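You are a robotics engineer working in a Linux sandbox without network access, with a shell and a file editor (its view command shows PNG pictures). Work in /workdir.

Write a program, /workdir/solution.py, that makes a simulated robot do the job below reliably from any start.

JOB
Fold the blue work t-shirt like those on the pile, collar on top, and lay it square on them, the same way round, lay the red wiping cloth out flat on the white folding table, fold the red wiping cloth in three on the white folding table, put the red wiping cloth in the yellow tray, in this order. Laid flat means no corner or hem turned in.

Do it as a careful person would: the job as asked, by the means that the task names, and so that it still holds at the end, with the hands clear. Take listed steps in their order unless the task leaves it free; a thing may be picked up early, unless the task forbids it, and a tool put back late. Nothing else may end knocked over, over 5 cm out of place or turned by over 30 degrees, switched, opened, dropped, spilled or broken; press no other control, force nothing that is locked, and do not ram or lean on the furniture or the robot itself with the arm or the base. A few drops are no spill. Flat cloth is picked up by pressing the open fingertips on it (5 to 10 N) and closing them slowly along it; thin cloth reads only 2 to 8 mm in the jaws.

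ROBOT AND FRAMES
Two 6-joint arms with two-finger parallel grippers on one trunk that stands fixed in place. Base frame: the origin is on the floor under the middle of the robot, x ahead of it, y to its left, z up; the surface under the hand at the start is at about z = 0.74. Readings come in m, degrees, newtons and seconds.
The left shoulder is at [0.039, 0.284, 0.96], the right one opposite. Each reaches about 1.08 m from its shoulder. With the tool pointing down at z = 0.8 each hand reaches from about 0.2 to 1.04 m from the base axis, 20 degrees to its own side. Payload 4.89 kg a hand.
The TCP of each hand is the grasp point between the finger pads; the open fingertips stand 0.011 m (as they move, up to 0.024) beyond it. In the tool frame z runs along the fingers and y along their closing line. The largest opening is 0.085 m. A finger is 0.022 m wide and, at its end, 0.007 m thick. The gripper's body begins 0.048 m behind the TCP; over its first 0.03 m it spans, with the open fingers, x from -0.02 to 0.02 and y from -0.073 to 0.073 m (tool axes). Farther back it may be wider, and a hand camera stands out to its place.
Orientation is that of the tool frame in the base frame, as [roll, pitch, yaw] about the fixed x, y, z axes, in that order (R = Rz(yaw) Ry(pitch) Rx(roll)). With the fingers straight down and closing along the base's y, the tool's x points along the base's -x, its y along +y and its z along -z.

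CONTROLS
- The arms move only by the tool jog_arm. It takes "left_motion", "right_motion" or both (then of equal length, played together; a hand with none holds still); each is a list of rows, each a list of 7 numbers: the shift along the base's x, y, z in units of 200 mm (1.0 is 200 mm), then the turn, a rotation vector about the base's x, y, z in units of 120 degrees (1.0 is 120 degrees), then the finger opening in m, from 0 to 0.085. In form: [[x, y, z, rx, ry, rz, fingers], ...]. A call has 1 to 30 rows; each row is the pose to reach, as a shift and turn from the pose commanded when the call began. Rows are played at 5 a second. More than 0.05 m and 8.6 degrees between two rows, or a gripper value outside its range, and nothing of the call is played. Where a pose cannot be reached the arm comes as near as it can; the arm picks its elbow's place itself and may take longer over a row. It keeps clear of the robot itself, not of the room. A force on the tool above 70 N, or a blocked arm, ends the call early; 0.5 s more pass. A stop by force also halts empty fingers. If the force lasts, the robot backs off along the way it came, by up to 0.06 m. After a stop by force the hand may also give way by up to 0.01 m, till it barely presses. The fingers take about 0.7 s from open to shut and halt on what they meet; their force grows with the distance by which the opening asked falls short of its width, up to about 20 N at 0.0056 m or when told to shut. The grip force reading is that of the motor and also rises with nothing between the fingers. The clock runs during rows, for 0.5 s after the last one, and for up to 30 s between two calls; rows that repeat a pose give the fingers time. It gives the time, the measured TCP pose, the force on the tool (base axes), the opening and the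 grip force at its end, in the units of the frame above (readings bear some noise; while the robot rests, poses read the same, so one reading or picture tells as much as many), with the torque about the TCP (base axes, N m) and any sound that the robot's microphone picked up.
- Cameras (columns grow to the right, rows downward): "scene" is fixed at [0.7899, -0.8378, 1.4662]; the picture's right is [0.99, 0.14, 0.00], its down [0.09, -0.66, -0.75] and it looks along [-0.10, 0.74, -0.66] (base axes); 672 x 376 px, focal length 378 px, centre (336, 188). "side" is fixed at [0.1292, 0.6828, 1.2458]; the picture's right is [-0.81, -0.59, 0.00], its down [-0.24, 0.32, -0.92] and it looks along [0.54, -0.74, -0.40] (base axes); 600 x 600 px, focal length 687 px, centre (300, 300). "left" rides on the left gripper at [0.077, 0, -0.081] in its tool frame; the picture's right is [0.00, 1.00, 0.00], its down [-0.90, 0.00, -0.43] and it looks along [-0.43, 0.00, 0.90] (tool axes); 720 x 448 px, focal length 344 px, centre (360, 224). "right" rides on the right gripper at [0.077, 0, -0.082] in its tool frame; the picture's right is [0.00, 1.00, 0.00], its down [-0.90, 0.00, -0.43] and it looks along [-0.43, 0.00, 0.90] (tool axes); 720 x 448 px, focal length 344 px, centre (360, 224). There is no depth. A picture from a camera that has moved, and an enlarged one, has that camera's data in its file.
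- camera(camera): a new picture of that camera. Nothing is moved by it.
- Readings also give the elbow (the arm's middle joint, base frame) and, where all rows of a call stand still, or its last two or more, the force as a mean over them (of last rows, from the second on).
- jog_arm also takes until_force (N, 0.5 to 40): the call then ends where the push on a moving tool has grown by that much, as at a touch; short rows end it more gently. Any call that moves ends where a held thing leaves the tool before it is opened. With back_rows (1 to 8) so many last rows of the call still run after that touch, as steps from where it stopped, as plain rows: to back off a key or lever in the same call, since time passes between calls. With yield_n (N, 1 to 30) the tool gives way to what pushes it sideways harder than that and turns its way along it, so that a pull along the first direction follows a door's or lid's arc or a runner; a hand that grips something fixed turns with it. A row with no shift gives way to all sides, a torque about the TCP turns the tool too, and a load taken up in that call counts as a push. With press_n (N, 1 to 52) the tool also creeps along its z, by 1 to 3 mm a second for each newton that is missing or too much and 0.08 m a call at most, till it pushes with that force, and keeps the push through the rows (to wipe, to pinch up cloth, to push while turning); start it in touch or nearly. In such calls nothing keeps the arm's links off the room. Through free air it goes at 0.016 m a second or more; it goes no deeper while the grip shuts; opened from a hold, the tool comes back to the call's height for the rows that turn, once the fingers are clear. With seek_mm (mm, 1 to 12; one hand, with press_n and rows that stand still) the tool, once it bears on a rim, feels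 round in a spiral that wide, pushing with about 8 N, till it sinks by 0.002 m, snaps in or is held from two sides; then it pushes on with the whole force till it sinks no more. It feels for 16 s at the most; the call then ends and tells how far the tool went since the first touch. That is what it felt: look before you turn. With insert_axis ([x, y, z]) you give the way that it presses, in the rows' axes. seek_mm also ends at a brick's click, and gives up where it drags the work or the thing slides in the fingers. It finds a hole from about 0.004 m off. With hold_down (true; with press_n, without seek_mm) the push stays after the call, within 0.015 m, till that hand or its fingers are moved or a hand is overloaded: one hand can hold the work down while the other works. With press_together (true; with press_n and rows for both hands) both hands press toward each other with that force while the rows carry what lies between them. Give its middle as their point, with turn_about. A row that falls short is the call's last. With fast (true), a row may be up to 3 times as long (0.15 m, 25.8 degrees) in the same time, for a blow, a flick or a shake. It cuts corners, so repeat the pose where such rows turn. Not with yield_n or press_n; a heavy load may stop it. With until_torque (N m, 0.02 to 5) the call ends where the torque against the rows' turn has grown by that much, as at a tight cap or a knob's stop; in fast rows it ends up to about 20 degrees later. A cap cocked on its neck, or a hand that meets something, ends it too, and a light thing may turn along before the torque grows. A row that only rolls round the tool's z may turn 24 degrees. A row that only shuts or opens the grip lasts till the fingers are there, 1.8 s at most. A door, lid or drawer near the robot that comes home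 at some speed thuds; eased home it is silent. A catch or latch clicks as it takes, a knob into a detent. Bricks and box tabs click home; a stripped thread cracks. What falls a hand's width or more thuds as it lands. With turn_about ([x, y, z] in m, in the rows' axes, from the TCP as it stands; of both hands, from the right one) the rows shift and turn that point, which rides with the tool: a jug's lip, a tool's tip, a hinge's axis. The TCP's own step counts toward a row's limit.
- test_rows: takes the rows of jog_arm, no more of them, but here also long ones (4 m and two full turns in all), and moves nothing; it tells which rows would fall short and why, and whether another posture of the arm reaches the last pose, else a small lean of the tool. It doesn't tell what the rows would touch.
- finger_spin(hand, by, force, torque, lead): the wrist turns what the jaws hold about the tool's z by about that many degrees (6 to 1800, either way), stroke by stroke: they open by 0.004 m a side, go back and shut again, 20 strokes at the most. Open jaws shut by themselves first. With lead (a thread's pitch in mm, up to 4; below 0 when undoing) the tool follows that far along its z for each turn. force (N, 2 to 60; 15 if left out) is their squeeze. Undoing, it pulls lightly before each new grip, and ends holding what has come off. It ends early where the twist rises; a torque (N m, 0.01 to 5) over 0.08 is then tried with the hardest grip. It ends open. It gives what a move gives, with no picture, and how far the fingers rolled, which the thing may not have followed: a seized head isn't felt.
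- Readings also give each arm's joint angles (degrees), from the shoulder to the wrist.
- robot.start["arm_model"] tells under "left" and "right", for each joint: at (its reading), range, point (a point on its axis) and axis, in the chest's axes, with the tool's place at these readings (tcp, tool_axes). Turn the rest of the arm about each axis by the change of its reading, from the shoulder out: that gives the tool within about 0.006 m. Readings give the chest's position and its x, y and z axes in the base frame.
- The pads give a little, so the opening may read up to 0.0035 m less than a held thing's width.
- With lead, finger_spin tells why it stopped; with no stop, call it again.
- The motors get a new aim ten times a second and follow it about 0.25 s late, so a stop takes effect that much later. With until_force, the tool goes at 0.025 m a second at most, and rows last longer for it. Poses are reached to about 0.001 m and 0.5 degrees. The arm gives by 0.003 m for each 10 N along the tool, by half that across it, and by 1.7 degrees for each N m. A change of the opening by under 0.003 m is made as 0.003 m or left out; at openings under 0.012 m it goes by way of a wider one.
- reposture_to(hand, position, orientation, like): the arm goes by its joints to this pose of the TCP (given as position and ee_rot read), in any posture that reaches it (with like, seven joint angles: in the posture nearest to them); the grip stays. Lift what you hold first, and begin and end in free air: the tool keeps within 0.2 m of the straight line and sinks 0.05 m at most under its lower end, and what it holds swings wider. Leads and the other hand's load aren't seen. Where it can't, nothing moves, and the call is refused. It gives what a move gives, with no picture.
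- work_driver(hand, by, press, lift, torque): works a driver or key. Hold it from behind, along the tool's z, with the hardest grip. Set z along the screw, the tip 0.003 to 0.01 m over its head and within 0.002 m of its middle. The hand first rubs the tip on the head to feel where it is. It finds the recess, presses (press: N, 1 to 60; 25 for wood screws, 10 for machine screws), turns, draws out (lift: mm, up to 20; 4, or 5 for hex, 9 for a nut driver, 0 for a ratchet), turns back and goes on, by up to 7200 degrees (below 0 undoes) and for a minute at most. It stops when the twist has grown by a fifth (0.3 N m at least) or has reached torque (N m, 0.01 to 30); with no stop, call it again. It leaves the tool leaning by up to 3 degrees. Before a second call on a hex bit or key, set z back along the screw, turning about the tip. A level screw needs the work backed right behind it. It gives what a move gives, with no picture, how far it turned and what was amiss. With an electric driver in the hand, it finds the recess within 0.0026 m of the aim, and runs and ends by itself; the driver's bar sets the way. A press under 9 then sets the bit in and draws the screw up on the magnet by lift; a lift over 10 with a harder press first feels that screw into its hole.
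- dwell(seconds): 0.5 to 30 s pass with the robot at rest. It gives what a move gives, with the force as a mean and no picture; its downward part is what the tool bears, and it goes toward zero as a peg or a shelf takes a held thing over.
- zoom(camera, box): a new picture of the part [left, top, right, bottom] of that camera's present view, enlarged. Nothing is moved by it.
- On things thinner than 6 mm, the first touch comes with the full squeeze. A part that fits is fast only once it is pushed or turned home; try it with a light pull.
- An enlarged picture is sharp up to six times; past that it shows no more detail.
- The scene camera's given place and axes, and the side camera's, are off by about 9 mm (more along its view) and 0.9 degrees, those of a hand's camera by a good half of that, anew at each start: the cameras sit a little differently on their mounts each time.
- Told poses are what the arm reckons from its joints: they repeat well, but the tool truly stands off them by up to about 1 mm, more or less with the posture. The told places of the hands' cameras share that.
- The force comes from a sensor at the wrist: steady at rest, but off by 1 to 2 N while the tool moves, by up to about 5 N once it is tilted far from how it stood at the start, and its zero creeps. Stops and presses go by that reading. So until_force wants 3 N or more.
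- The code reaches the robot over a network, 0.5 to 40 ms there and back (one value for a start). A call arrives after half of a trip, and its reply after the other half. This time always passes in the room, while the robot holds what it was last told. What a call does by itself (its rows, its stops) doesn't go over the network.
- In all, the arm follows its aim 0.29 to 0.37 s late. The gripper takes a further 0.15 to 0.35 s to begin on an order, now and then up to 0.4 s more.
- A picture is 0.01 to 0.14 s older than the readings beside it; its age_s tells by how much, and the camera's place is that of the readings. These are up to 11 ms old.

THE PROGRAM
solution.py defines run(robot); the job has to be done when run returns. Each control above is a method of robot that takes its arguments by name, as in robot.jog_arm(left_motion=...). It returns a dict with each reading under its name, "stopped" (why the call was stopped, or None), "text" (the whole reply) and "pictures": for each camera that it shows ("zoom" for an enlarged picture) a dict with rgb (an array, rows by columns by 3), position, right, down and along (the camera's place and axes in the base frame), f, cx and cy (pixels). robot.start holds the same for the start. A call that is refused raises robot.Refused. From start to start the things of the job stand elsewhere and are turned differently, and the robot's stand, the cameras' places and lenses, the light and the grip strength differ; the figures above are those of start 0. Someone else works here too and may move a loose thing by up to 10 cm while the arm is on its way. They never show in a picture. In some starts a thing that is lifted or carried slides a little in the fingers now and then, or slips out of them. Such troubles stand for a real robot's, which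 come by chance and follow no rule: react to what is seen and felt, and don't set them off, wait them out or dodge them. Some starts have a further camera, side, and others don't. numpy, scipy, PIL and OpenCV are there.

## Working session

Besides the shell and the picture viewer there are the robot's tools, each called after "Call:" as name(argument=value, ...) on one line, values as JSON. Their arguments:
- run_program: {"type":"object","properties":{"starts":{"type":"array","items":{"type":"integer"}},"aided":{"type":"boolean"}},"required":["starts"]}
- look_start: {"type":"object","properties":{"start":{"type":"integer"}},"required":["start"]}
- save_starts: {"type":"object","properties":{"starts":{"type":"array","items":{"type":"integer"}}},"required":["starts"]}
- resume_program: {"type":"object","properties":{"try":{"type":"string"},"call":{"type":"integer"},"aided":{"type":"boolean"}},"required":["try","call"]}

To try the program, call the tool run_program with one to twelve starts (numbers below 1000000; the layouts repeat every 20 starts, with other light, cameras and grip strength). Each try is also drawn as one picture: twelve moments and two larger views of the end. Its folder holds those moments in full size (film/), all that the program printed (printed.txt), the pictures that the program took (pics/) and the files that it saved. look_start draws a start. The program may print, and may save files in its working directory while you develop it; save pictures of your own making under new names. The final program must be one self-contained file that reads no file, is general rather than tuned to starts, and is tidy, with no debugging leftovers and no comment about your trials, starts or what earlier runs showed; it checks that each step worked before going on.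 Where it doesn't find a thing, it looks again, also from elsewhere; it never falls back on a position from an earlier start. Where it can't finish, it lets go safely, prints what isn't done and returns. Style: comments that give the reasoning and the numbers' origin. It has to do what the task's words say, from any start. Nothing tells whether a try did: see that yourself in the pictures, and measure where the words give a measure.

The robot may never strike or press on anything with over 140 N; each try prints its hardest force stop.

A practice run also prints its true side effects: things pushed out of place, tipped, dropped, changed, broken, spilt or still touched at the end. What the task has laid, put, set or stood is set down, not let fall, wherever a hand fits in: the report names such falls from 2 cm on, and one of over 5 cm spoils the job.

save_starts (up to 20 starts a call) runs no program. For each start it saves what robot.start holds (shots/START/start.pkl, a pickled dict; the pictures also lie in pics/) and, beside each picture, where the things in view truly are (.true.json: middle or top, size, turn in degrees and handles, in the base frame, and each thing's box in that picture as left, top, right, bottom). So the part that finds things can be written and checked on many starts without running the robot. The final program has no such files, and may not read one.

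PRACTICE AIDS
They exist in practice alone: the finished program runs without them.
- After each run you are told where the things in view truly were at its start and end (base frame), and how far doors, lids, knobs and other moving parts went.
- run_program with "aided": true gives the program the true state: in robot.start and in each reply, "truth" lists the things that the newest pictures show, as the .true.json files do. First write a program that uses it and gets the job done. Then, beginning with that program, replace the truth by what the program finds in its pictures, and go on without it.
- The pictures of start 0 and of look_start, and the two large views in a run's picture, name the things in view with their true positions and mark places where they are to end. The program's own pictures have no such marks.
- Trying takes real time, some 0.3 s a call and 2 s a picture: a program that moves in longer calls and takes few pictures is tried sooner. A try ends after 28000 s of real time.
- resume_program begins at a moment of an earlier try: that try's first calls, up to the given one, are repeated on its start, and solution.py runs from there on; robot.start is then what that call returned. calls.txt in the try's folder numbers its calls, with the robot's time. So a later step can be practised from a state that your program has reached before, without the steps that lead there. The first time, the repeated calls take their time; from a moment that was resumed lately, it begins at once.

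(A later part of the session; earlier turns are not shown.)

```bash
cd /workdir; cat dev/src/a_motion.py dev/src/b_sight.py
```

```text
from collections import namedtuple
from contextlib import suppress
from itertools import combinations, takewhile

import cv2
import numpy as np
from scipy import ndimage
from scipy.optimize import least_squares
from scipy.spatial.transform import Rotation

HANDS = ("left", "right")
SIDES = {"left": 1, "right": -1}
TABLE = 0.74        # height of the table top, from the robot's description
OPEN = 0.085        # the largest finger opening
SHOULDERS = {"left": np.array([0.06, 0.42]), "right": np.array([0.06, -0.42])}   # the arms' upright axes
UP = np.array([0.0, 0.0, 1.0])

STEPS = FOLD_SHIRT, LAY_FLAT, FOLD_CLOTH, INTO_TRAY = (
    "fold the t-shirt and lay it square on the pile", "lay the wiping cloth out flat",
    "fold the wiping cloth in three", "put the wiping cloth in the tray")


class Unfinished(Exception):
    """A step of the job can't be done."""


class Interrupted(Exception):
    """A move ended early: by force, out of reach, or because the cloth left the fingers."""


# ---------------------------------------------------------------------------- geometry

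def heading(degrees):
    return np.array([np.cos(np.radians(degrees)), np.sin(np.radians(degrees))])


def bearing(vector):
    return np.degrees(np.arctan2(vector[1], vector[0]))


def wrapped(degrees):
    return (degrees + 180) % 360 - 180


def at(xy, height):
    """The point that lies `height` above the table at xy."""
    return np.array([xy[0], xy[1], TABLE + height])


class Frame:
    """Level axes laid on a thing: u runs along `yaw`, v to the left of it."""

    def __init__(self, origin, yaw):
        self.origin, self.yaw = np.array(origin[:2], float), yaw
        self.u, self.v = heading(yaw), heading(yaw + 90)

    def place(self, u, v):
        return self.origin + u * self.u + v * self.v

    def local(self, points):
        return (points - self.origin) @ self.u, (points - self.origin) @ self.v


def tool(yaw=0.0, lean=0.0, roll=0.0):
    """Fingers down, closing across the heading `yaw`, the hand camera behind them.

    `lean` swings the fingertips along that heading, `roll` to its left.
    """
    return Rotation.from_euler("ZXY", [yaw, roll, 180 - lean], degrees=True)


def wrist_yaw(hand, turn):
    """The tool's heading, counted from the middle of what the last joint allows over the table."""
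    _, _, sine, cosine = (turn * tool().inv()).as_quat()
    return wrapped(2 * bearing((cosine, sine)) + 25 * SIDES[hand])


def swing_between(hand, start, goal):
    """The rotation vector from one turn to another: the long way round where the last joint would run out."""
    swing = (goal * start.inv()).as_rotvec(degrees=True)
    if abs(wrist_yaw(hand, goal) - wrist_yaw(hand, start)) > 180:
        swing *= 1 - 360 / np.linalg.norm(swing)
    return swing


# ---------------------------------------------------------------------------- moving

TIP = 0.0245        # the shut fingertips stand this far beyond the TCP
ROW_STEP = 0.045    # with the TCP's swing about the tips, under the 0.05 m that a row may take
ROW_TURN = 8.3      # under the 8.6 degrees that a row may take

# A hand's pose by the place of its shut fingertips. None keeps what the hand has.
Pose = namedtuple("Pose", "tip turn gap", defaults=(None, None, None))


def touching(point, turn, gap):
    """The pose in which the lowest edge of fingers opened by `gap` is at `point`."""
    # The fingers swing on links: wide open they end 0.011 m beyond the TCP.
    shorter = TIP - np.interp(gap, [0, 0.02, 0.05, 0.07, OPEN], [TIP, 0.0238, 0.0205, 0.016, 0.011])
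    across, _, along = turn.as_matrix().T
    # A leaning finger, 0.022 m wide, meets the table with a corner.
    return Pose(point + shorter * along + 0.011 * abs(across[2]) * UP, turn, gap)


def from_above(grip):
    """The way down to just over a grip."""
    return [grip._replace(tip=grip.tip - 0.15 * grip.turn.apply(UP)), grip._replace(tip=grip.tip + 0.03 * UP)]


class Arms:
    """Both arms, moved through lists of poses in the base frame."""

    def __init__(self, robot):
        self.robot = robot
        self.reading = robot.start
        self.asked = {hand: 0.0 if robot.start[hand + "_gripper_force"] > 10 else min(self.gap(hand), OPEN)
                      for hand in HANDS}

    def turn(self, hand):
        return Rotation.from_euler("xyz", self.reading[hand + "_ee_rot"], degrees=True)

    def tip(self, hand):
        return self.reading[hand + "_position"] + TIP * self.turn(hand).apply(UP)

    def gap(self, hand):
        return self.reading[hand + "_finger_gap"]

    def pose(self, hand):
        return Pose(self.tip(hand), self.turn(hand), self.asked[hand])

    def _rows(self, ways, step):
        """Cuts the hands' ways into rows; the hands pass their n-th poses together."""
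        now = {hand: self.pose(hand) for hand in ways}
        rows = {hand: [now[hand]] for hand in ways}
        for poses in zip(*ways.values()):
            goal = {hand: Pose(*(old if new is None else new for old, new in zip(now[hand], pose)))
                    for hand, pose in zip(ways, poses)}
            swing = {hand: swing_between(hand, now[hand].turn, goal[hand].turn) for hand in ways}
            count = max(max(np.linalg.norm(goal[hand].tip - now[hand].tip) / step,
                            np.linalg.norm(swing[hand]) / ROW_TURN, 1) for hand in ways)
            for hand in ways:
                a, b = now[hand], goal[hand]
                rows[hand] += [Pose(a.tip + k * (b.tip - a.tip),
                                    Rotation.from_rotvec(k * swing[hand], degrees=True) * a.turn,
                                    a.gap + k * (b.gap - a.gap))
                               for k in np.linspace(0, 1, int(np.ceil(count)) + 1)[1:]]
            now = goal
        return rows

    @staticmethod
    def _encode(start, pose):
        shift = pose.tip - start.tip - TIP * (pose.turn.apply(UP) - start.turn.apply(UP))
        swing = (pose.turn * start.turn.inv()).as_rotvec(degrees=True)
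        return [*map(float, shift / 0.2), *map(float, swing / 120), float(np.clip(pose.gap, 0, OPEN))]

    def move(self, step=ROW_STEP, feel=None, **ways):
        """Moves the named hands, each to a pose or through a list of poses.

        `feel` holds jog_arm's force options; such a move may end anywhere on its way.
        Any other move that doesn't arrive raises Interrupted.
        """
        ways = {hand: way if isinstance(way, list) else [way] for hand, way in ways.items()}
        longest = max(map(len, ways.values()))
        rows = self._rows({hand: way + [Pose()] * (longest - len(way)) for hand, way in ways.items()}, step)
        while len(next(iter(rows.values()))) > 1:
            # A call takes 30 rows, and its turns are told from its start, so they stay under half a circle.
            count = min(len(list(takewhile(lambda pose: (pose.turn * poses[0].turn.inv()).magnitude() < 2.9, poses[:31])))
                        for poses in rows.values())
            part = {hand: poses[:count] for hand, poses in rows.items()}
            rows = {hand: poses[count - 1:] for hand, poses in rows.items()}
            motions = {hand + "_motion": [self._encode(poses[0], pose) for pose in poses[1:]]
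                       for hand, poses in part.items()}
            self.reading = self.robot.jog_arm(**motions, **(feel or {}))
            self.asked.update({hand: poses[-1].gap for hand, poses in part.items()})
            trace(self, part, feel)  # DEV
            stopped = self.reading["stopped"]
            if stopped and "left the tool" in stopped and all(self.asked[hand] > 0 for hand in part):
                # Cloth that only lay against open fingers has come away from them: go on from here.
                passed = np.argmin(np.sum([[np.linalg.norm(self.tip(hand) - pose.tip) for pose in poses[1:]]
                                           for hand, poses in part.items()], axis=0))
                return self.move(step, feel, **{hand: part[hand][1 + passed:] + rows[hand][1:] for hand in part})
            if stopped and feel and "left the tool" not in stopped:
                return
            if stopped:
                raise Interrupted(stopped)
            if not feel and any(np.linalg.norm(self.tip(hand) - poses[-1].tip) > 0.02 for hand, poses in part.items()):
                raise Interrupted("a pose was out of reach")

    def follow(self, *stations, **options):
        """Moves both hands through stations, each of which gives a pose for either hand."""
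        self.move(**{hand: [poses[hand] for poses in stations] for hand in HANDS}, **options)

    def holds(self, hand):
        """Empty fingers read under 1 mm; pinched cloth reads 2 to 8 mm."""
        return self.asked[hand] == 0 and self.gap(hand) > 0.0012

    def pinch(self, **poses):
        """From `poses` just over flat cloth: presses the open fingertips on it and shuts them slowly."""
        self.move(step=0.025, **poses)
        closing = {hand: [Pose(gap=pose.gap * share) for share in (1, 0.5, 0)]
                   for hand, pose in poses.items()}
        self.move(feel=dict(press_n=7, insert_axis=[0, 0, -1]), **closing)   # the middle of 5 to 10 N
        return all(self.holds(hand) for hand in poses)

    def pinch_from_above(self, **poses):
        """Comes down along the fingers and pinches; raises Interrupted if a hand stays empty."""
        self.move(**{hand: from_above(pose) for hand, pose in poses.items()})
        if not self.pinch(**poses):
            raise Interrupted("a pinch stayed empty")

    def let_go(self):
        """Sets down what the hands hold, wherever they are, and raises them clear."""
        holding = [hand for hand in HANDS if self.holds(hand)]
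        if holding:
            self.move(feel=dict(until_force=6), **{hand: Pose(at(self.tip(hand), 0.015)) for hand in holding})
        self.move(feel=dict(until_force=40), **{hand: [Pose(gap=max(self.asked[hand], 0.04))] * 4 for hand in HANDS})
        self.move(feel=dict(until_force=40), **{hand: Pose(self.tip(hand) + np.r_[0.04 * heading(bearing(
            SHOULDERS[hand] - self.tip(hand)[:2])), max(0, TABLE + 0.12 - self.tip(hand)[2])]) for hand in HANDS})


# ---------------------------------------------------------------------------- seeing

# Pictures are projected on a map of level cells that covers all that the arms can reach.
CELL = 0.002
MAP_X, MAP_Y = np.meshgrid(np.arange(0.1, 1.2, CELL), np.arange(-0.85, 0.95, CELL), indexing="ij")
MAP = np.dstack([MAP_X, MAP_Y])
CAMERA = np.array([0.077, 0.0, -0.081 - TIP])   # a hand camera's place from the fingertips, tool axes

Box = namedtuple("Box", "frame length width")   # a rectangle about its middle; length runs along u


def disc(radius):
    size = 2 * int(round(radius / CELL)) + 1
    return cv2.getStructuringElement(cv2.MORPH_ELLIPSE, (size, size))


def grown(mask, by):
    return cv2.dilate(mask.astype(np.uint8), disc(by)) > 0


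def opened(mask, radius):
    """The mask without its parts that are narrower than twice the radius."""
    return cv2.morphologyEx(mask.astype(np.uint8), cv2.MORPH_OPEN, disc(radius)) > 0


def area(mask):
    return np.count_nonzero(mask) * CELL ** 2


def patches(mask, least):
    """The mask's connected parts of at least the area `least`, the largest first."""
    labels, _ = ndimage.label(mask)
    sizes = np.bincount(labels.ravel())[1:] * CELL ** 2
    return [labels == k + 1 for k in np.argsort(-sizes) if sizes[k] >= least]


def cell_of(points):
    """Row and column on the map of points on the table."""
    cells = np.round((np.asarray(points)[..., :2] - MAP[0, 0]) / CELL).astype(int)
    return np.clip(cells[..., 0], 0, MAP.shape[0] - 1), np.clip(cells[..., 1], 0, MAP.shape[1] - 1)


class View:
    """One picture of a hand camera, sorted into colours."""

    def __init__(self, hand, picture):
        self.hand, self.picture = hand, picture
        image = cv2.GaussianBlur(picture["rgb"].astype(np.float32), (0, 0), 0.8) + 6   # 6: quiets dark grain
        light = image.mean(axis=2)
        pale = image.max(axis=2) < 1.45 * image.min(axis=2)
        # The white table is the brightest pale thing in view. Colour ratios against it don't depend
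        # on exposure, cast or shade; each limit lies about halfway between the thing and the table.
        white = np.median(image[pale & (light >= np.percentile(light[pale], 75))], axis=0)
        red, green, blue = np.log(image / white).transpose(2, 0, 1)
        self.light = light / white.mean()
        self.colour = {"blue": blue - red > 0.22,
                       "red": (red - green > 0.33) & (green - blue < 0.4 * (red - green)),
                       "yellow": (green - blue > 0.65) & (red - green < 0.35)}
        # The hand's own fingers are dark and rise from the picture's lower edge, by a third of it.
        fingers = (self.light < 0.6) & ~np.any(list(self.colour.values()), axis=0)
        fingers[:int(0.6 * len(fingers))] = False
        fingers = cv2.morphologyEx(fingers.astype(np.uint8), cv2.MORPH_OPEN, np.ones((9, 9), np.uint8))
        self.clear = cv2.dilate(fingers, np.ones((15, 15), np.uint8)) == 0

    def camera(self, error):
        """The camera's true place and axes, given the error (shift, turn) of its mount."""
        axes = np.array([self.picture[name] for name in ("right", "down", "along")])
        return self.picture["position"] + error[:3] @ axes, Rotation.from_rotvec(error[3:]).as_matrix() @ axes

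    def pixels(self, points, error):
        place, axes = self.camera(error)
        seen = (points - place) @ axes.T
        centre = np.array([self.picture["cx"], self.picture["cy"]]) - 0.5
        return centre + self.picture["f"] * seen[..., :2] / np.maximum(seen[..., 2:], 1e-3)

    def points(self, pixels, height, error):
        place, axes = self.camera(error)
        centre = np.array([self.picture["cx"], self.picture["cy"]]) - 0.5
        rays = np.c_[(pixels - centre) / self.picture["f"], np.ones(len(pixels))] @ axes
        return place + rays * (TABLE + height - place[2]) / np.minimum(rays[:, 2:], -1e-3)


class Eyes:
    """Takes pictures with the hand cameras and lays them on the map."""

    def __init__(self, arms):
        self.arms = arms
        self.error = {hand: np.zeros(6) for hand in HANDS}

    @staticmethod
    def viewpoint(xy, height, yaw, lean=-10):
        """The pose with the camera `height` over xy.

        The camera looks 25 degrees ahead of the fingers and the part of its picture that they leave
        free is centred 15 degrees back, so at a lean of -10 that part lies right below it.
        """
        turn = tool(yaw, lean)
        return Pose(at(xy, height) - turn.apply(CAMERA), turn, OPEN)

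    @classmethod
    def toward(cls, hand, xy, height):
        """A viewpoint on xy from the hand's own side: above it, or as near to that as the arm easily gets."""
        way = xy - SHOULDERS[hand]
        back = max(0, np.linalg.norm(way) - 0.61)
        return cls.viewpoint(xy - back * heading(bearing(way)), height, bearing(way),
                             np.degrees(np.arctan2(back, height)) - 14)

    def shoot(self, hand):
        reply = self.arms.robot.camera(camera=hand)
        tell(reply)  # DEV
        return View(hand, reply["pictures"][hand])

    def look(self, **poses):
        # The repeated pose lets the arm settle: a picture is older than the readings beside it.
        self.arms.move(**{hand: [pose, pose] for hand, pose in poses.items()})
        return [self.shoot(hand) for hand in poses]

    def project(self, view, images, height):
        """The images, which belong to the view, as they lie on the map at this height; 0 outside it."""
        cells = np.dstack([MAP, np.full(MAP.shape[:2], TABLE + height)])
        pixels = view.pixels(cells, self.error[view.hand]).astype(np.float32)
        return [cv2.remap(image.astype(np.float32), pixels, None, cv2.INTER_LINEAR) for image in images]

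    def chart(self, views, colour, height):
        """Where most of the views that see a cell show this colour, and which cells any of them sees."""
        votes, seen = sum(np.array(self.project(view, [view.colour[colour] & view.clear, view.clear], height))
                          for view in views)
        return (votes > seen / 2) & (seen > 0.5), seen > 0.5

    def find(self, colour, near, height, name):
        """The largest patch of a colour, seen whole by the right hand's camera, and that view.

        It looks at `near` first, then closer at a patch that is cut off, else over the rest of the table.
        """
        elsewhere = [np.array(xy) for xy in ((0.55, -0.3), (0.85, -0.35), (0.8, 0.05), (0.5, 0.1), (0.55, -0.55))]
        for _ in range(8):
            view, = self.look(right=self.toward("right", near, 0.54))
            mask, seen = self.chart([view], colour, height)
            # Leads, labels and the prints on the shirts are thinner or smaller than this.
            bodies = patches(opened(ndimage.binary_fill_holes(mask), 0.01), 0.008)
            if bodies:
                patch = next(part for part in patches(ndimage.binary_fill_holes(mask), 0) if part[bodies[0]].any())
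                middle = MAP[patch].mean(axis=0)
                if seen[grown(patch, 0.006)].all() or np.linalg.norm(middle - near) < 0.03:
                    return patch, view
                near = middle
            elif elsewhere:
                near = elsewhere.pop(0)
        raise Unfinished(name + " can't be seen")

    def calibrate(self, views, flat):
        """Finds the mounts' errors that make the views agree on the blue outlines inside `flat`."""
        fields, outlines = [], []
        for view in views:
            blue = view.colour["blue"]
            field = ndimage.distance_transform_edt(blue) - ndimage.distance_transform_edt(~blue)
            fields.append(ndimage.gaussian_filter(field - 0.5 * np.sign(field), 1))
            inner = ndimage.binary_erosion(view.clear, iterations=6)
            pixels = np.argwhere((field == 1) & inner)[::6, ::-1].astype(float)
            outlines.append(pixels[flat[cell_of(view.points(pixels, 0.002, np.zeros(6)))]])

        def sample(image, pixels):
            return ndimage.map_coordinates(image, pixels.T[::-1], order=1)

        def carried(i, j, pixels, errors):
            error = dict(zip(HANDS, errors.reshape(2, 6)))
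            return views[j].pixels(views[i].points(pixels, 0.002, error[views[i].hand]), error[views[j].hand])

        def misfit(errors, pairs):
            gaps = [sample(fields[j], carried(i, j, pixels, errors)) - sample(fields[i], pixels)
                    for i, j, pixels in pairs]
            # The mounts are said to be off by about 5 mm and 0.5 degrees.
            return np.concatenate(gaps + [errors / np.tile([0.005] * 3 + [0.009] * 3, 2)])

        errors = np.zeros(12)
        for leeway in (20, 5):   # pixels: first what the given mounts allow, then only close matches
            pairs = []
            for i, j in np.argwhere(~np.eye(len(views), dtype=bool)):
                there = carried(i, j, outlines[i], errors)
                inner = ndimage.binary_erosion(views[j].clear, iterations=leeway)
                match = (sample(inner.astype(float), there) > 0.99) & (abs(sample(fields[j], there)) < leeway)
                pairs.append((i, j, outlines[i][match]))
            errors = least_squares(misfit, errors, args=(pairs,), loss="soft_l1", f_scale=leeway / 8,
                                   x_scale=0.005, max_nfev=20).x
        self.error = dict(zip(HANDS, errors.reshape(2, 6)))


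def fit_box(mask, yaw=0.0, spread=20):
    """The smallest rectangle round the mask that is turned by at most `spread` from `yaw`."""
    points = MAP[mask & ~ndimage.binary_erosion(mask)]
    boxes = []
    for angle in yaw + np.arange(-spread, spread + 0.1, 0.25):
        frame = Frame((0, 0), angle)
        (u0, u1), (v0, v1) = (np.percentile(along, [2, 98]) for along in frame.local(points))
        boxes.append(Box(Frame(frame.place((u0 + u1) / 2, (v0 + v1) / 2), angle), u1 - u0 + CELL, v1 - v0 + CELL))
    return min(boxes, key=lambda box: box.length * box.width)


def garments(eyes, views, height):
    """The blue garments on the map with their prints filled in, and the middles of their yellow prints."""
    blue, _ = eyes.chart(views, "blue", height)
    yellow, _ = eyes.chart(views, "yellow", height)
    whole = opened(ndimage.binary_fill_holes(blue), 0.004)
    prints = [MAP[patch].mean(axis=0) for patch in patches(ndimage.binary_fill_holes(yellow & whole), 0.001)]
    return whole, prints


def mirrored(mask, frame):
    """The mask mirrored about the frame's u axis."""
    u, v = frame.local(MAP)
    return mask[cell_of(frame.origin + u[..., None] * frame.u - v[..., None] * frame.v)]


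def find_flat_shirt(eyes, views):
    """The spread shirt's footprint and a frame on its middle line, with u toward the collar.

    The pile may touch the shirt, so the shirt is taken as what is symmetric about its own print.
    """
    whole, prints = garments(eyes, views, 0.002)
    depth = ndimage.distance_transform_edt(whole) * CELL
    # A print on the pile is at most half the pile's width from its edge, the spread shirt's much more.
    prints = [middle for middle in prints if depth[cell_of(middle)] > 0.17]
    if not prints:
        return None
    middle = max(prints, key=lambda point: depth[cell_of(point)])
    points = MAP[whole][::17]

    def symmetry(frame):
        u, v = frame.local(points)
        return whole[cell_of(frame.origin + np.outer(u, frame.u) - np.outer(v, frame.v))].sum()

    frame = max((Frame(middle, yaw) for yaw in np.arange(-45, 45, 0.25)), key=symmetry)
    shirt = patches(opened(whole & grown(mirrored(whole, frame), 0.006), 0.01), 0.2)
    return (shirt[0], frame) if shirt else None
```

```bash
cd /workdir; cat dev/src/c_shirt.py
```

```text
# ---------------------------------------------------------------------------- the shirt

FRINGE = 0.003      # a colour's outline falls about a pixel and half a cell inside the true edge
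PILE_RIM = 0.03     # height of the pile's outline; seen from above, 1 cm of error is 2 % in size
# Both hands can serve a pile that is this far ahead and no farther left: the right arm reaches over
# its far edge, and at its near edge the left hand stays clear of its own shoulder.
PILE_X, PILE_Y = 0.515, 0.38
RIGHT_REST = Pose(np.array([0.38, -0.28, TABLE + 0.25]), tool(), OPEN)


def survey(eyes):
    """Six views of the table, three from each camera, turned so that the mounts' errors show."""
    views = []
    for yaw, left, right in ((0, (0.48, 0.30), (0.48, -0.25)),
                             (80, (0.62, 0.45), (0.62, -0.08)),
                             (155, (0.74, 0.22), (0.72, -0.28))):
        views += eyes.look(left=eyes.viewpoint(left, 0.56, -yaw, -15), right=eyes.viewpoint(right, 0.56, yaw, -15))
    eyes.arms.move(left=eyes.viewpoint((0.6, 0.4), 0.56, -90), right=eyes.viewpoint((0.5, -0.25), 0.45, 60))
    return views


def find_pile(eyes, views, shirt=None):
    """The pile's rectangle; `shirt` is a footprint to leave out."""
    whole, prints = garments(eyes, views, PILE_RIM)
    if shirt is not None:
        whole &= ~shirt
    for patch in patches(opened(whole, 0.015), 0.05):
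        box = fit_box(patch)
        if box.length < 0.5 and any(patch[cell_of(middle)] for middle in prints):
            return Box(box.frame, box.length + 2 * FRINGE, box.width + 2 * FRINGE)
    return None


def look_at_pile(eyes, near, shirt=None):
    for aside in (0, 0.05):
        views = eyes.look(left=eyes.viewpoint(near + [0, aside], 0.6, -90, -13))
        pile = find_pile(eyes, views, shirt)
        if pile:
            note('pile', pile.frame.origin, pile.frame.yaw, pile.length, pile.width)  # DEV
            return pile
    raise Unfinished("the pile can't be seen")


class Outline:
    """A shirt that lies along the frame's u axis, measured from its footprint."""

    def __init__(self, mask, frame):
        self.mask, self.frame = mask, frame
        self.u, self.v = frame.local(MAP[mask])
        self.hem = np.percentile(self.u, 0.5) - FRINGE
        self.top = self.u.max()

    def edge(self, side, u):
        """v of the left (side 1) or right (side -1) edge at u."""
        return side * (np.max(side * self.v[abs(self.u - u) < 0.01]) + FRINGE)

    def ends(self, v):
        """u of the hem and of the shoulder on the lengthwise line at v."""
        line = self.u[abs(self.v - v) < 0.006]
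        return line.min() - FRINGE, line.max() + FRINGE


def look_at_shirt(eyes, shirt, pile):
    """The shirt as it lies now; the frame's middle line runs through its print."""
    middle = shirt.frame.place((shirt.hem + shirt.top) / 2, 0.03)
    views = eyes.look(left=eyes.viewpoint(middle, 0.56, -90, -13), right=RIGHT_REST)[:1]
    whole, prints = garments(eyes, views, 0.004)
    u, v = pile.frame.local(MAP)
    whole &= (abs(u) > pile.length / 2 + 0.015) | (abs(v) > pile.width / 2 + 0.015)
    mask = patches(opened(whole, 0.006), 0.1)[0]
    middle = [point for point in prints if mask[cell_of(point)]][0]
    now = Outline(mask, Frame(middle, shirt.frame.yaw))
    note('shirt', middle, 'hem', now.hem, 'top', now.top, 'edges', np.array([[now.edge(s, now.hem + k) for k in (0.03, 0.15, 0.3, 0.45, 0.55, 0.62)] for s in (-1, 1)]), say=True)  # DEV
    return now


def tuck_side(arms, shirt, side, near_v, far_v, draw=0.0):
    """Folds one side under, along the line from near_v at the hem to far_v at the shoulder.

    Both ends of the line are pinched, raised inward at 45 degrees till the flap hangs free, and
    brought back the same way: the flap is laid down first and the body on it, so the print stays on
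    top and the shirt never has to be turned over. Then the shirt is drawn outward by `draw`.
    """
    frame = shirt.frame
    near = at(frame.place(shirt.ends(near_v)[0] + 0.03, near_v), 0.005)
    far = at(frame.place(shirt.ends(far_v)[1] - 0.04, far_v), 0.005)
    along, outward = np.r_[frame.u, 0], side * np.r_[frame.v, 0]

    # The hands lean apart along the line and roll apart across it, so that the arms pass each other.
    def far_turn(roll):
        return tool(frame.yaw, 30, roll)

    def near_turn(roll):
        return tool(frame.yaw, -30, roll)

    def station(far_in, far_up, far_roll, near_in, near_up, near_roll):
        a, b = far - far_in * outward + far_up * UP, near - near_in * outward + near_up * UP
        across = (a - b) - ((a - b) @ along) * along
        spare = np.sqrt((np.linalg.norm(far - near) + 0.004) ** 2 - across @ across) - (a - b) @ along
        return Pose(a + spare / 2 * along, far_turn(far_roll)), Pose(b - spare / 2 * along, near_turn(near_roll))

    left, right = touching(far, far_turn(0), 0.05), touching(near, near_turn(0), 0.05)
    arms.move(left=[left._replace(tip=far + [-0.15, 0.05, 0.3]), Pose(), left._replace(tip=left.tip + 0.03 * UP)],
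              right=[right._replace(tip=near + [0, -0.08, 0.06]), right._replace(tip=right.tip + 0.02 * UP), Pose()])
    if not arms.pinch(left=left, right=right):
        raise Interrupted("the pinch is empty")
    far[2], near[2] = arms.tip("left")[2], arms.tip("right")[2]
    # The flap is 0.23 m wide at the sleeve and 0.11 m at the hem.
    way = [station(0.02, 0.04, -10, 0.015, 0.03, 20),
           station(0.08, 0.10, -25, 0.06, 0.07, 45),
           station(0.21, 0.23, -30, 0.14, 0.15, 45),
           station(0.08, 0.10, -30, 0.07, 0.075, 45 if side < 0 else 25)]
    last_rolls = (-10, 25) if side < 0 else (-25, 0)
    way.append(station(0.02, 0.02, last_rolls[0], 0.02, 0.02, last_rolls[1]))
    # Leaning forward, the far hand reaches 1.02 m from its shoulder's axis.
    while draw > 0 and np.linalg.norm((far + (draw - 0.02) * outward)[:2] - SHOULDERS["left"]) > 1.02:
        draw -= 0.005
    if draw > 0.005:
        way.append(station(0.02 - draw, 0.02, last_rolls[0], 0.02 - draw, 0.02, last_rolls[1]))
    arms.move(step=0.04, left=[pair[0] for pair in way], right=[pair[1] for pair in way])
    far, near = arms.tip("left"), arms.tip("right")
    loose = [Pose(gap=0.035)] * 2
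    arms.move(left=loose + [Pose(far + 0.02 * outward - 0.04 * along + 0.08 * UP), Pose(far + [-0.1, 0.03, 0.2])],
              right=loose + [Pose(near + 0.01 * outward + 0.035 * UP), Pose(near + [0, -0.15, 0.1])])


def draw_pile(arms, eyes, pile, goal, shirt):
    """Slides the pile to `goal` with the open fingertips pressed on it. Returns it and its height."""
    height = None
    for _ in range(4):
        shift = goal - pile.frame.origin
        if height and abs(shift[0]) < 0.02 and -0.015 < shift[1] < 0.03:
            break
        over = touching(at(pile.frame.origin + 0.1 * shift, (height or 0.05) + 0.012), tool(-90), OPEN)
        arms.move(left=[over._replace(tip=over.tip + 0.06 * UP), over])
        arms.move(feel=dict(until_force=5), left=Pose(over.tip - 0.05 * UP))
        # Pressed with 12 N the pile holds to the fingertips better than to the table.
        arms.move(feel=dict(press_n=12), left=[Pose()] * 3)
        height = arms.tip("left")[2] - touching(at(goal, 0), tool(-90), OPEN).tip[2] + 0.002
        note('height', height)  # DEV
        arms.move(step=0.02, feel=dict(press_n=12), left=[Pose(arms.tip("left") + np.r_[shift, 0]), Pose()])
        arms.move(left=Pose(arms.tip("left") + 0.04 * UP))
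        pile = look_at_pile(eyes, goal, grown(shirt.mask, 0.004))
    return pile, height


def lay_on_pile(arms, strip, pile, height):
    """Lifts the strip by its middle, so that it hangs doubled, and lays it on the pile toward the robot."""
    frame = strip.frame
    fold = strip.top - pile.length - 0.002
    middle = (strip.edge(1, fold) + strip.edge(-1, fold)) / 2
    spread = (strip.edge(1, fold) - strip.edge(-1, fold)) / 2 - 0.071
    grips = {"left": touching(at(frame.place(fold, middle + spread), 0.009), tool(frame.yaw - 90, 15), 0.06),
             "right": touching(at(frame.place(fold, middle - spread), 0.009), tool(frame.yaw + 90, 30), 0.06)}
    arms.move(**{hand: [pose._replace(tip=pose.tip + 0.12 * UP), pose._replace(tip=pose.tip + 0.03 * UP)]
                 for hand, pose in grips.items()})
    if not arms.pinch(**grips):
        raise Interrupted("the pinch is empty")
    sides = {hand: frame.local(arms.tip(hand)[:2])[1] - middle for hand in HANDS}

    def station(base, u, v, up, roll):
        # The right hand points forward as it rises: only so does its arm reach that far.
        return (Pose(at(base.place(u, v + sides["left"] + 0.002), up), tool(base.yaw - 90, 15)),
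                Pose(at(base.place(u, v + sides["right"] - 0.002), up), tool(base.yaw + 90, 30 + roll / 6, -roll)))

    far = pile.length / 2 + 0.012
    ahead = min(0.2, 0.76 - frame.place(fold, 0)[0])
    way = [station(frame, fold + 0.01, middle, 0.04, 0),
           station(frame, fold + ahead, middle, 0.37, 45),
           station(frame, fold + ahead, middle, height + pile.length + 0.02, 55),
           station(pile.frame, far, 0, height + pile.length + 0.02, 68)]
    arms.move(step=0.04, left=[pair[0] for pair in way], right=[pair[1] for pair in way])
    arms.robot.camera(camera='side') if 'side' in arms.robot.start['pictures'] else 0  # DEV
    way = [station(pile.frame, far, 0, height + pile.length - 0.005, 68),
           station(pile.frame, far - 0.04, 0, height + pile.length - 0.055, 60),
           station(pile.frame, far - 0.2, 0, height + pile.length - 0.2, 27),
           station(pile.frame, -pile.length / 2 + 0.022, 0, height + 0.022, 0)]
    arms.move(step=0.04, left=[pair[0] for pair in way], right=[pair[1] for pair in way])
    back = np.r_[-0.015 * pile.frame.u, 0.08]
    arms.move(**{hand: [Pose(gap=0.035)] * 2 + [Pose(arms.tip(hand) + 0.005 * UP), Pose(arms.tip(hand) + back)]
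                 for hand in HANDS})
    arms.move(right=RIGHT_REST, left=Pose(arms.tip("left") + [0.1, 0, 0.1]))


def push_pile(arms, pile, yaw, distance):
    """Pushes the pile along the heading `yaw` with the open fingertips against its foot."""
    ahead = heading(yaw)
    reach = abs(ahead @ pile.frame.u) * pile.length / 2 + abs(ahead @ pile.frame.v) * pile.width / 2
    # Leaning 15 degrees, the fingers touch only the bottom shirt, and the camera stands over the pile.
    turn = tool(yaw % 360 - 180, -15)
    start = touching(at(pile.frame.origin - (reach + 0.045) * ahead, 0.005), turn, OPEN)
    end = start.tip + np.r_[(distance + 0.045 - 0.011) * ahead, 0]   # 0.011: half a finger's width
    arms.move(left=[start._replace(tip=start.tip + 0.12 * UP), start])
    arms.move(step=0.02, left=Pose(end))
    arms.move(left=[Pose(end - np.r_[0.025 * ahead, 0]), Pose(end + np.r_[-0.04 * ahead, 0.12])])


def return_pile(arms, eyes, pile, stack, home):
    """Pushes the pile back to the frame `home`; `stack` is its outline with the new shirt on it."""
    for _ in range(3):
        start = pile.frame.origin
        for yaw in (home.yaw + 180, home.yaw + 90):
            distance = (home.origin - pile.frame.origin) @ heading(yaw)
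            if distance > 0.015:
                push_pile(arms, pile, yaw, distance)
                pile = pile._replace(frame=Frame(pile.frame.origin + distance * heading(yaw), home.yaw))
        before, stack = stack, look_at_pile(eyes, pile.frame.origin)
        pile = pile._replace(frame=Frame(start + stack.frame.origin - before.frame.origin, home.yaw))
        if np.linalg.norm(pile.frame.origin - home.origin) < 0.025:
            break
    return pile


def fold_shirt(arms, eyes, views):
    mask, frame = find_flat_shirt(eyes, views)
    others = opened(garments(eyes, views, 0.002)[0] & ~grown(mask, 0.01), 0.02)
    eyes.calibrate(views, grown(mask, 0.03) & ~grown(others, 0.04))
    shirt = Outline(*find_flat_shirt(eyes, views))
    pile = find_pile(eyes, views, shirt.mask)
    pile = look_at_pile(eyes, pile.frame.origin, grown(shirt.mask, 0.004))
    note('shirt', shirt.frame.origin, shirt.frame.yaw, shirt.hem, shirt.top, 'pile', pile.frame.origin, pile.frame.yaw, pile.length, pile.width, say=True)  # DEV
    half = pile.width / 2 - 0.001
    table = shirt.frame
    draw = np.clip(shirt.frame.origin[1] + 2 * half + 0.05 - PILE_Y, 0.03, 0.12)
    tuck_side(arms, shirt, -1, -half + 0.002, -half + 0.007, draw)
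    shirt = look_at_shirt(eyes, shirt, pile)
    tuck_side(arms, shirt, 1, half + 0.002, half - 0.005, 0.02)
    shirt = look_at_shirt(eyes, shirt, pile)
    pile = look_at_pile(eyes, pile.frame.origin, grown(shirt.mask, 0.004))
    home = pile.frame
    beside = MAP[shirt.mask]
    beside = beside[abs(beside[:, 0] - PILE_X) < pile.length / 2, 1].max() + half + 0.02
    goal = np.array([max(PILE_X, home.origin[0]), beside])
    pile, height = draw_pile(arms, eyes, pile, goal, shirt)
    lay_on_pile(arms, shirt, pile, height)
    note('before', pile.frame.origin, pile.frame.yaw, pile.length, pile.width, say=True)  # DEV
    stack = look_at_pile(eyes, pile.frame.origin)
    note('after', stack.frame.origin, stack.frame.yaw, stack.length, stack.width, say=True)  # DEV
    eyes.look(right=Pose(at(pile.frame.origin + [-0.02, -0.33], 0.11), tool(90, 45), OPEN))  # DEV
    arms.move(right=RIGHT_REST)  # DEV
    if P.get('stop'): return  # DEV
    pile = return_pile(arms, eyes, pile, stack, home)
    note('home', home.origin, home.yaw, 'now', pile.frame.origin, pile.frame.yaw, say=True)  # DEV
    return table
```

```bash
cd /workdir; cat dev/src/d_cloth.py
```

```text
# ---------------------------------------------------------------------------- the wiping cloth

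# A pointed place on an outline, `run` along it: `inward` halves its angle, `doubt` is 0 for a clean right angle.
Corner = namedtuple("Corner", "point run inward doubt")
Cloth = namedtuple("Cloth", "mask box girth corners shade")
NIP = 0.06          # the opening from which a corner is pinched
TRAY_RIM, TRAY_FLOOR = 0.03, 0.004   # heights of a shallow plastic tray


def outline_of(eyes, view, colour, height):
    """The outline of the picture's largest patch of this colour, as points 1 mm apart on the table."""
    contours, _ = cv2.findContours(view.colour[colour].astype(np.uint8), cv2.RETR_EXTERNAL, cv2.CHAIN_APPROX_NONE)
    if not contours:
        return None
    pixels = ndimage.gaussian_filter1d(max(contours, key=cv2.contourArea)[:, 0].astype(float), 1, axis=0, mode="wrap")
    points = view.points(np.r_[pixels, pixels[:1]], height, eyes.error[view.hand])[:, :2]
    run = np.r_[0, np.cumsum(np.linalg.norm(np.diff(points, axis=0), axis=1))]
    return np.column_stack([np.interp(np.arange(0, run[-1], 0.001), run, column) for column in points.T])


def corners_of(outline):
    """The outline's pointed places, those most like a corner of the cloth first.

    A corner has two straight sides at a right angle; where a fold sticks out, it is rounded.
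    The sides are tried close to the point and, for a corner whose very tip is turned in, farther off.
    """
    corners = []
    for near, far in ((4, 26), (22, 60)):   # mm along the outline
        reach = (near + far) // 2
        sharp = (bearing((np.roll(outline, reach, axis=0) - outline).T)
                 - bearing((np.roll(outline, -reach, axis=0) - outline).T)) % 360
        for k in np.flatnonzero((sharp == ndimage.minimum_filter1d(sharp, 31, mode="wrap")) & (sharp < 135)):
            middles, directions, bend = [], [], 0
            for way in (1, -1):
                side = outline[(k + way * np.arange(near, far)) % len(outline)]
                middles.append(side.mean(axis=0))
                _, spread, axes = np.linalg.svd(side - middles[-1])
                directions.append(axes[0] * np.sign(axes[0] @ (side[-1] - side[0])))
                bend += spread[1] / np.sqrt(len(side))
            angle = (bearing(directions[1]) - bearing(directions[0])) % 360
            apex = middles[0] + directions[0] * np.linalg.lstsq(np.transpose(directions), middles[1] - middles[0])[0][0]
            missing = np.linalg.norm(apex - outline[k])
            # Straight sides stray by about 0.3 mm in the picture, those of a fold by 1 mm and more.
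            doubt = bend / 0.0005 + abs(angle - 90) / 12 + max(missing - 0.003, 0) / 0.008
            corners.append(Corner(apex if missing < 0.022 else outline[k], k / 1000,
                                  heading(bearing(directions[0]) + angle / 2), doubt))
    corners.sort(key=lambda corner: corner.doubt)
    return [corner for k, corner in enumerate(corners)
            if all(np.linalg.norm(corner.point - better.point) > 0.025 for better in corners[:k])]


def hem_toward(corner, point):
    """Which hem of the corner runs toward the point, 1 left or -1 right of `inward`, and by how many degrees it misses."""
    off = wrapped(bearing(point - corner.point) - bearing(corner.inward))
    return np.sign(off), abs(abs(off) - 45)


def best_hem(cloth, near):
    """The two corners, the left one first, that a hem most likely joins; None if there are none.

    A fold along a hem looks like a hem, so long ones are preferred, and those `near` where a true one was laid.
    """
    pairs = []
    for left, right in combinations(sorted(cloth.corners, key=lambda corner: -corner.point[1]), 2):
        (way, miss), (back, miss_back) = hem_toward(left, right.point), hem_toward(right, left.point)
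        length, run = np.linalg.norm(left.point - right.point), abs(left.run - right.run)
        detour = min(run, cloth.girth - run) / length - 1
        doubt = left.doubt + right.doubt + (miss + miss_back) / 15 + detour / 0.15
        # The arms pass each other only if the hem lies more across than along the robot's view.
        usable = (left.point[1] - right.point[1] > 0.7 * length
                  and reaches("left", left.point) and reaches("right", right.point))
        if way != back and length > 0.18 and doubt < 10 and usable:
            away = np.linalg.norm((left.point + right.point) / 2 - near)
            pairs.append((doubt + away / 0.06 - length / 0.04, (left, right), doubt))
    note('pairs', *['%.1f/%.1f' % (p[2], p[0]) for p in pairs])  # DEV
    return min(pairs, key=lambda pair: pair[0])[1] if pairs else None


def darkest_side(light, mask, box):
    """How bright the table is right beside the box's most shaded side, against 2.5 cm farther out."""
    out = ndimage.distance_transform_edt(~mask) * CELL
    u, v = box.frame.local(MAP)
    u, v = u / box.length, v / box.width
    sides = [(along > 0.25) & (abs(across) < 0.42) for along, across in ((u, v), (-u, v), (v, u), (-v, u))]
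    return min(light[side & (abs(out - 0.005) < 0.0019)].mean() / (light[side & (abs(out - 0.025) < 0.005)].mean() + 1e-6)
               for side in sides)


def look_at_cloth(eyes, near):
    mask, view = eyes.find("red", near, 0.003, "the wiping cloth")
    box = fit_box(mask, 0, 45)
    outline = outline_of(eyes, view, "red", 0.003)
    tray = grown(opened(eyes.chart([view], "yellow", 0.02)[0], 0.01), 0.035)
    corners = [corner for corner in corners_of(outline) if not tray[cell_of(corner.point)]]
    shade = darkest_side(eyes.project(view, [view.light], 0.003)[0], mask, box)
    note('cloth', box.frame.origin, 'area %.4f' % area(mask), 'box', box.frame.yaw, box.length, box.width, 'fill', area(mask) / box.length / box.width, 'shade %.2f' % shade, 'corners', *['%.1f' % c.doubt for c in corners[:5]], say=True)  # DEV
    return Cloth(mask, box, len(outline) / 1000, corners, shade)


def fill(cloth):
    """The share of its rectangle that the cloth covers."""
    return area(cloth.mask) / (cloth.box.length * cloth.box.width)


def squatness(box):
    return min(box.length, box.width) / max(box.length, box.width)


def reaches(hand, point):
    """Whether the hand, pointing down, gets to this place on the table with some room to move."""
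    return 0.3 < np.linalg.norm(point - SHOULDERS[hand]) < 0.885


def rest(hand, spot):
    """A pose beside the work at `spot`, out of the other hand's way and view."""
    return Pose(at([0.5, spot[1] + 0.34 * SIDES[hand]], 0.25), tool(-45 * SIDES[hand]), OPEN)


def corner_grip(hand, corner, hem, lean=15):
    """The pose that pinches a corner across one of its hems: 1 is the hem to the left of `inward`.

    The outer finger stands just off the hem, so that only the hem's edge is gathered.
    """
    along = Frame(corner.point, bearing(corner.inward) + 45 * hem)
    turn = tool(along.yaw, lean)
    if abs(wrist_yaw(hand, turn)) > 140:
        turn = tool(along.yaw + 180, -lean)
    return touching(at(along.place(0.02, -hem * (NIP / 2 - 0.003)), 0.007), turn, NIP)


def drop_corners(arms, *hands):
    arms.move(**{hand: [Pose(gap=NIP)] * 4 + [Pose(arms.tip(hand) + 0.02 * UP), Pose(arms.tip(hand) + 0.1 * UP)]
                 for hand in hands})


def fetch(arms, cloth, spot):
    """Lifts the cloth with one hand from wherever it lies, the tray included, and lays it trailing at `spot`."""
    point = MAP.reshape(-1, 2)[np.argmax(ndimage.distance_transform_edt(cloth.mask))]
    hand, other = ("right", "left") if point[1] < spot[1] + 0.1 else HANDS
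    arms.move(**{other: rest(other, spot + [0, 0.1 * SIDES[other]])})
    grip = touching(at(point, 0.03), tool(), NIP)
    arms.pinch_from_above(**{hand: grip})
    arms.move(**{hand: [Pose(grip.tip + 0.08 * UP), Pose(at((point + spot) / 2 - [0.05, 0], 0.27)),
                        Pose(at(spot - [0, 0.1], 0.25)), Pose(at(spot + [0, 0.03], 0.02))]})
    drop_corners(arms, hand)


def draw_out(arms, eyes, corner, spot, hang):
    """Draws the cloth out by one corner, so that a second one trails beside it, and takes that too.

    With `hang` the cloth is first lifted till it hangs free, which opens what a pull leaves folded.
    Returns what lay_out needs to know of the hold.
    """
    arms.move(right=rest("right", np.minimum(spot, corner.point)))
    grip = corner_grip("left", corner, 1, 0)
    arms.pinch_from_above(left=grip)
    goal = spot + [0, 0.14]
    if hang:
        way = [Pose(at(0.8 * corner.point + 0.2 * goal, 0.15)), Pose(at(goal - [0, 0.33], 0.3), tool(-45, 15)),
               Pose(at(goal - [0, 0.08], 0.04), tool(-45))]
    else:
        way = [Pose(grip.tip + np.r_[-0.03 * corner.inward, 0.04]), Pose(at(goal - [0, 0.02], 0.04), tool(-45))]
    # In the end the hand leans to the left, out of the other one's view.
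    arms.move(left=way + [Pose(at(goal, 0.04), tool(0, 0, -25) * tool().inv() * tool(-45))])
    missed = []
    for _ in range(2):
        others = [other for other in look_at_cloth(eyes, goal - [0, 0.2]).corners
                  if np.linalg.norm(other.point - goal) > 0.12 and reaches("right", other.point)]
        if not others:
            break
        # The cloth trails as a fan. The two next corners lie on its sides, the opposite one inside it.
        fan = [bearing(goal - other.point) for other in others]
        second = others[np.argmin([other.doubt + min(ray - min(fan), max(fan) - ray) / 3
                                   + sum(9 * (np.linalg.norm(other.point - point) < 0.03) for point in missed)
                                   for other, ray in zip(others, fan)])]
        body = hem_toward(second, goal)[0]
        try:
            arms.pinch_from_above(right=corner_grip("right", second, body))
            return body, tool(-90 if body < 0 else 0)
        except Interrupted:
            missed.append(second.point)
            drop_corners(arms, "right")
    raise Interrupted("no second corner could be taken")


def take_hem(arms, left, right):
    """Pinches the two corners of a hem. Returns what lay_out needs to know of the hold."""
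    body = hem_toward(right, left.point)[0]
    arms.pinch_from_above(left=corner_grip("left", left, -body), right=corner_grip("right", right, body))
    return body, tool(-90, 15)


def lay_out(arms, spot, body, left_turn):
    """Lifts the cloth by the two corners held, stretches the hem between them and lays it out round `spot`.

    `body` is 1 if the cloth is to trail beyond the hands, -1 if before them: so no corner is twisted.
    """
    apart = np.linalg.norm((arms.tip("left") - arms.tip("right"))[:2])
    turns = {"left": left_turn, "right": tool(90, 15)}

    def station(ahead, up, apart):
        # High up and far out, the hands reach only if they point forward.
        forward = Rotation.from_euler("y", -80 * up * (body > 0), degrees=True)
        return {hand: Pose(at(spot + [body * ahead, side * apart / 2], up), forward * turns[hand])
                for hand, side in SIDES.items()}

    # The cloth is about 0.3 m square: at 0.31 m it hangs clear of the table.
    arms.follow({hand: Pose(arms.tip(hand) + 0.1 * UP) for hand in HANDS}, station(0.17, 0.31, max(apart, 0.18)))
    arms.follow(station(0.17, 0.31, 0.5), feel=dict(until_force=4))
    apart = arms.tip("left")[1] - arms.tip("right")[1] - 0.008   # 0.008: what the arms ran on after the stop
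    note('apart', apart, 'body', body, say=True)  # DEV
    arms.follow(*[station(ahead, up, apart)
                  for ahead, up in ((0.17, 0.3), (0.15, 0.23), (-0.13, 0.04), (-0.16, 0.035), (-0.155, 0.01))], step=0.04)
    if P.get('squeegee'):  # DEV
        arms.follow(*[{hand: pose._replace(gap=gap) for hand, pose in station(ahead, up, apart).items()} for ahead, up, gap in ((-0.155, 0.006, 0.014), (-0.157, 0.004, 0.014), (-0.157, 0.004, 0.014), (-0.18, 0.004, 0.02), (-0.215, 0.003, 0.04))], step=0.01)  # DEV
    drop_corners(arms, *HANDS)


def smooth_out(arms, left, right):
    """Slides the cloth along by fingertips laid on one hem, which draws out what is turned under behind.

    Returns the shift.
    """
    body = hem_toward(right, left.point)[0]
    hem = Frame((left.point + right.point) / 2, bearing(left.point - right.point) - 90)
    half = np.linalg.norm(left.point - right.point) / 2 - 0.055
    grips = {hand: touching(at(hem.place(0.02 * body, side * half), 0.006), tool(hem.yaw), 0.07)
             for hand, side in SIDES.items()}
    arms.move(**{hand: from_above(grip) for hand, grip in grips.items()})
    arms.move(step=0.025, **grips)
    arms.move(feel=dict(press_n=4), **{hand: [Pose()] * 2 for hand in HANDS})
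    shift = -0.1 * body * hem.u
    arms.follow({hand: Pose(arms.tip(hand) + np.r_[shift, 0]) for hand in HANDS}, step=0.02, feel=dict(press_n=4))
    arms.follow(*[{hand: Pose(arms.tip(hand) + up * UP) for hand in HANDS} for up in (0.02, 0.1)])
    return shift


def is_square(cloth):
    """Whether the cloth is about as wide as long and fills its rectangle, with a clean corner in all four."""
    box = cloth.box
    ends = [box.frame.place(u * box.length / 2, v * box.width / 2) for u in (1, -1) for v in (1, -1)]
    return fill(cloth) > 0.955 and squatness(box) > 0.75 and all(
        any(corner.doubt < 2.2 and np.linalg.norm(corner.point - end) < 0.015 for corner in cloth.corners)
        for end in ends)


def flatten_cloth(arms, eyes, cloth, spot):
    """Works the cloth till it lies flat at `spot`."""
    trailing, smoothed, hang, laid_areas = 0, True, False, []
    for _ in range(14):
        size, near = area(cloth.mask), spot
        # A hem that is turned in along its whole length leaves a square outline, but its fold stands
        # higher and darkens the table beside it. In doubtful light the area has to repeat instead.
        repeats = sum(abs(size / other - 1) < 0.015 for other in laid_areas)
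        if is_square(cloth) and (cloth.shade > 0.87 or repeats > 1 and size > 0.985 * max(laid_areas)):
            return cloth
        if not smoothed:
            laid_areas.append(size)
        # Laid out by the corners of several layers, a folded cloth stays as it is: hang it by one corner.
        stuck = repeats > 0 and squatness(cloth.box) < 0.7
        # The hem that trailed in the last lay is the next to be taken, so that every corner gets its turn.
        pair = None if stuck else best_hem(cloth, cloth.box.frame.origin + [0.14 * trailing, 0])
        corners = [corner for corner in cloth.corners[:3] if reaches("left", corner.point)]
        try:
            if pair and not smoothed and fill(cloth) > 0.88 and squatness(cloth.box) > 0.7:
                note('smooth', say=True)  # DEV
                smoothed = True
                near = cloth.box.frame.origin + smooth_out(arms, *pair)
            elif pair or corners:
                trailing, turn = take_hem(arms, *pair) if pair else draw_out(arms, eyes, corners[0], spot, hang)
                lay_out(arms, spot, trailing, turn)
                near, smoothed = spot - [0.05 * trailing, 0], False
            else:
                fetch(arms, cloth, spot)
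        except Interrupted as trouble:
            note('trouble', trouble, say=True)  # DEV
            arms.let_go()
        hang = True
        arms.move(left=rest("left", spot))
        cloth = look_at_cloth(eyes, near)
    raise Unfinished("the wiping cloth doesn't lie flat")
```

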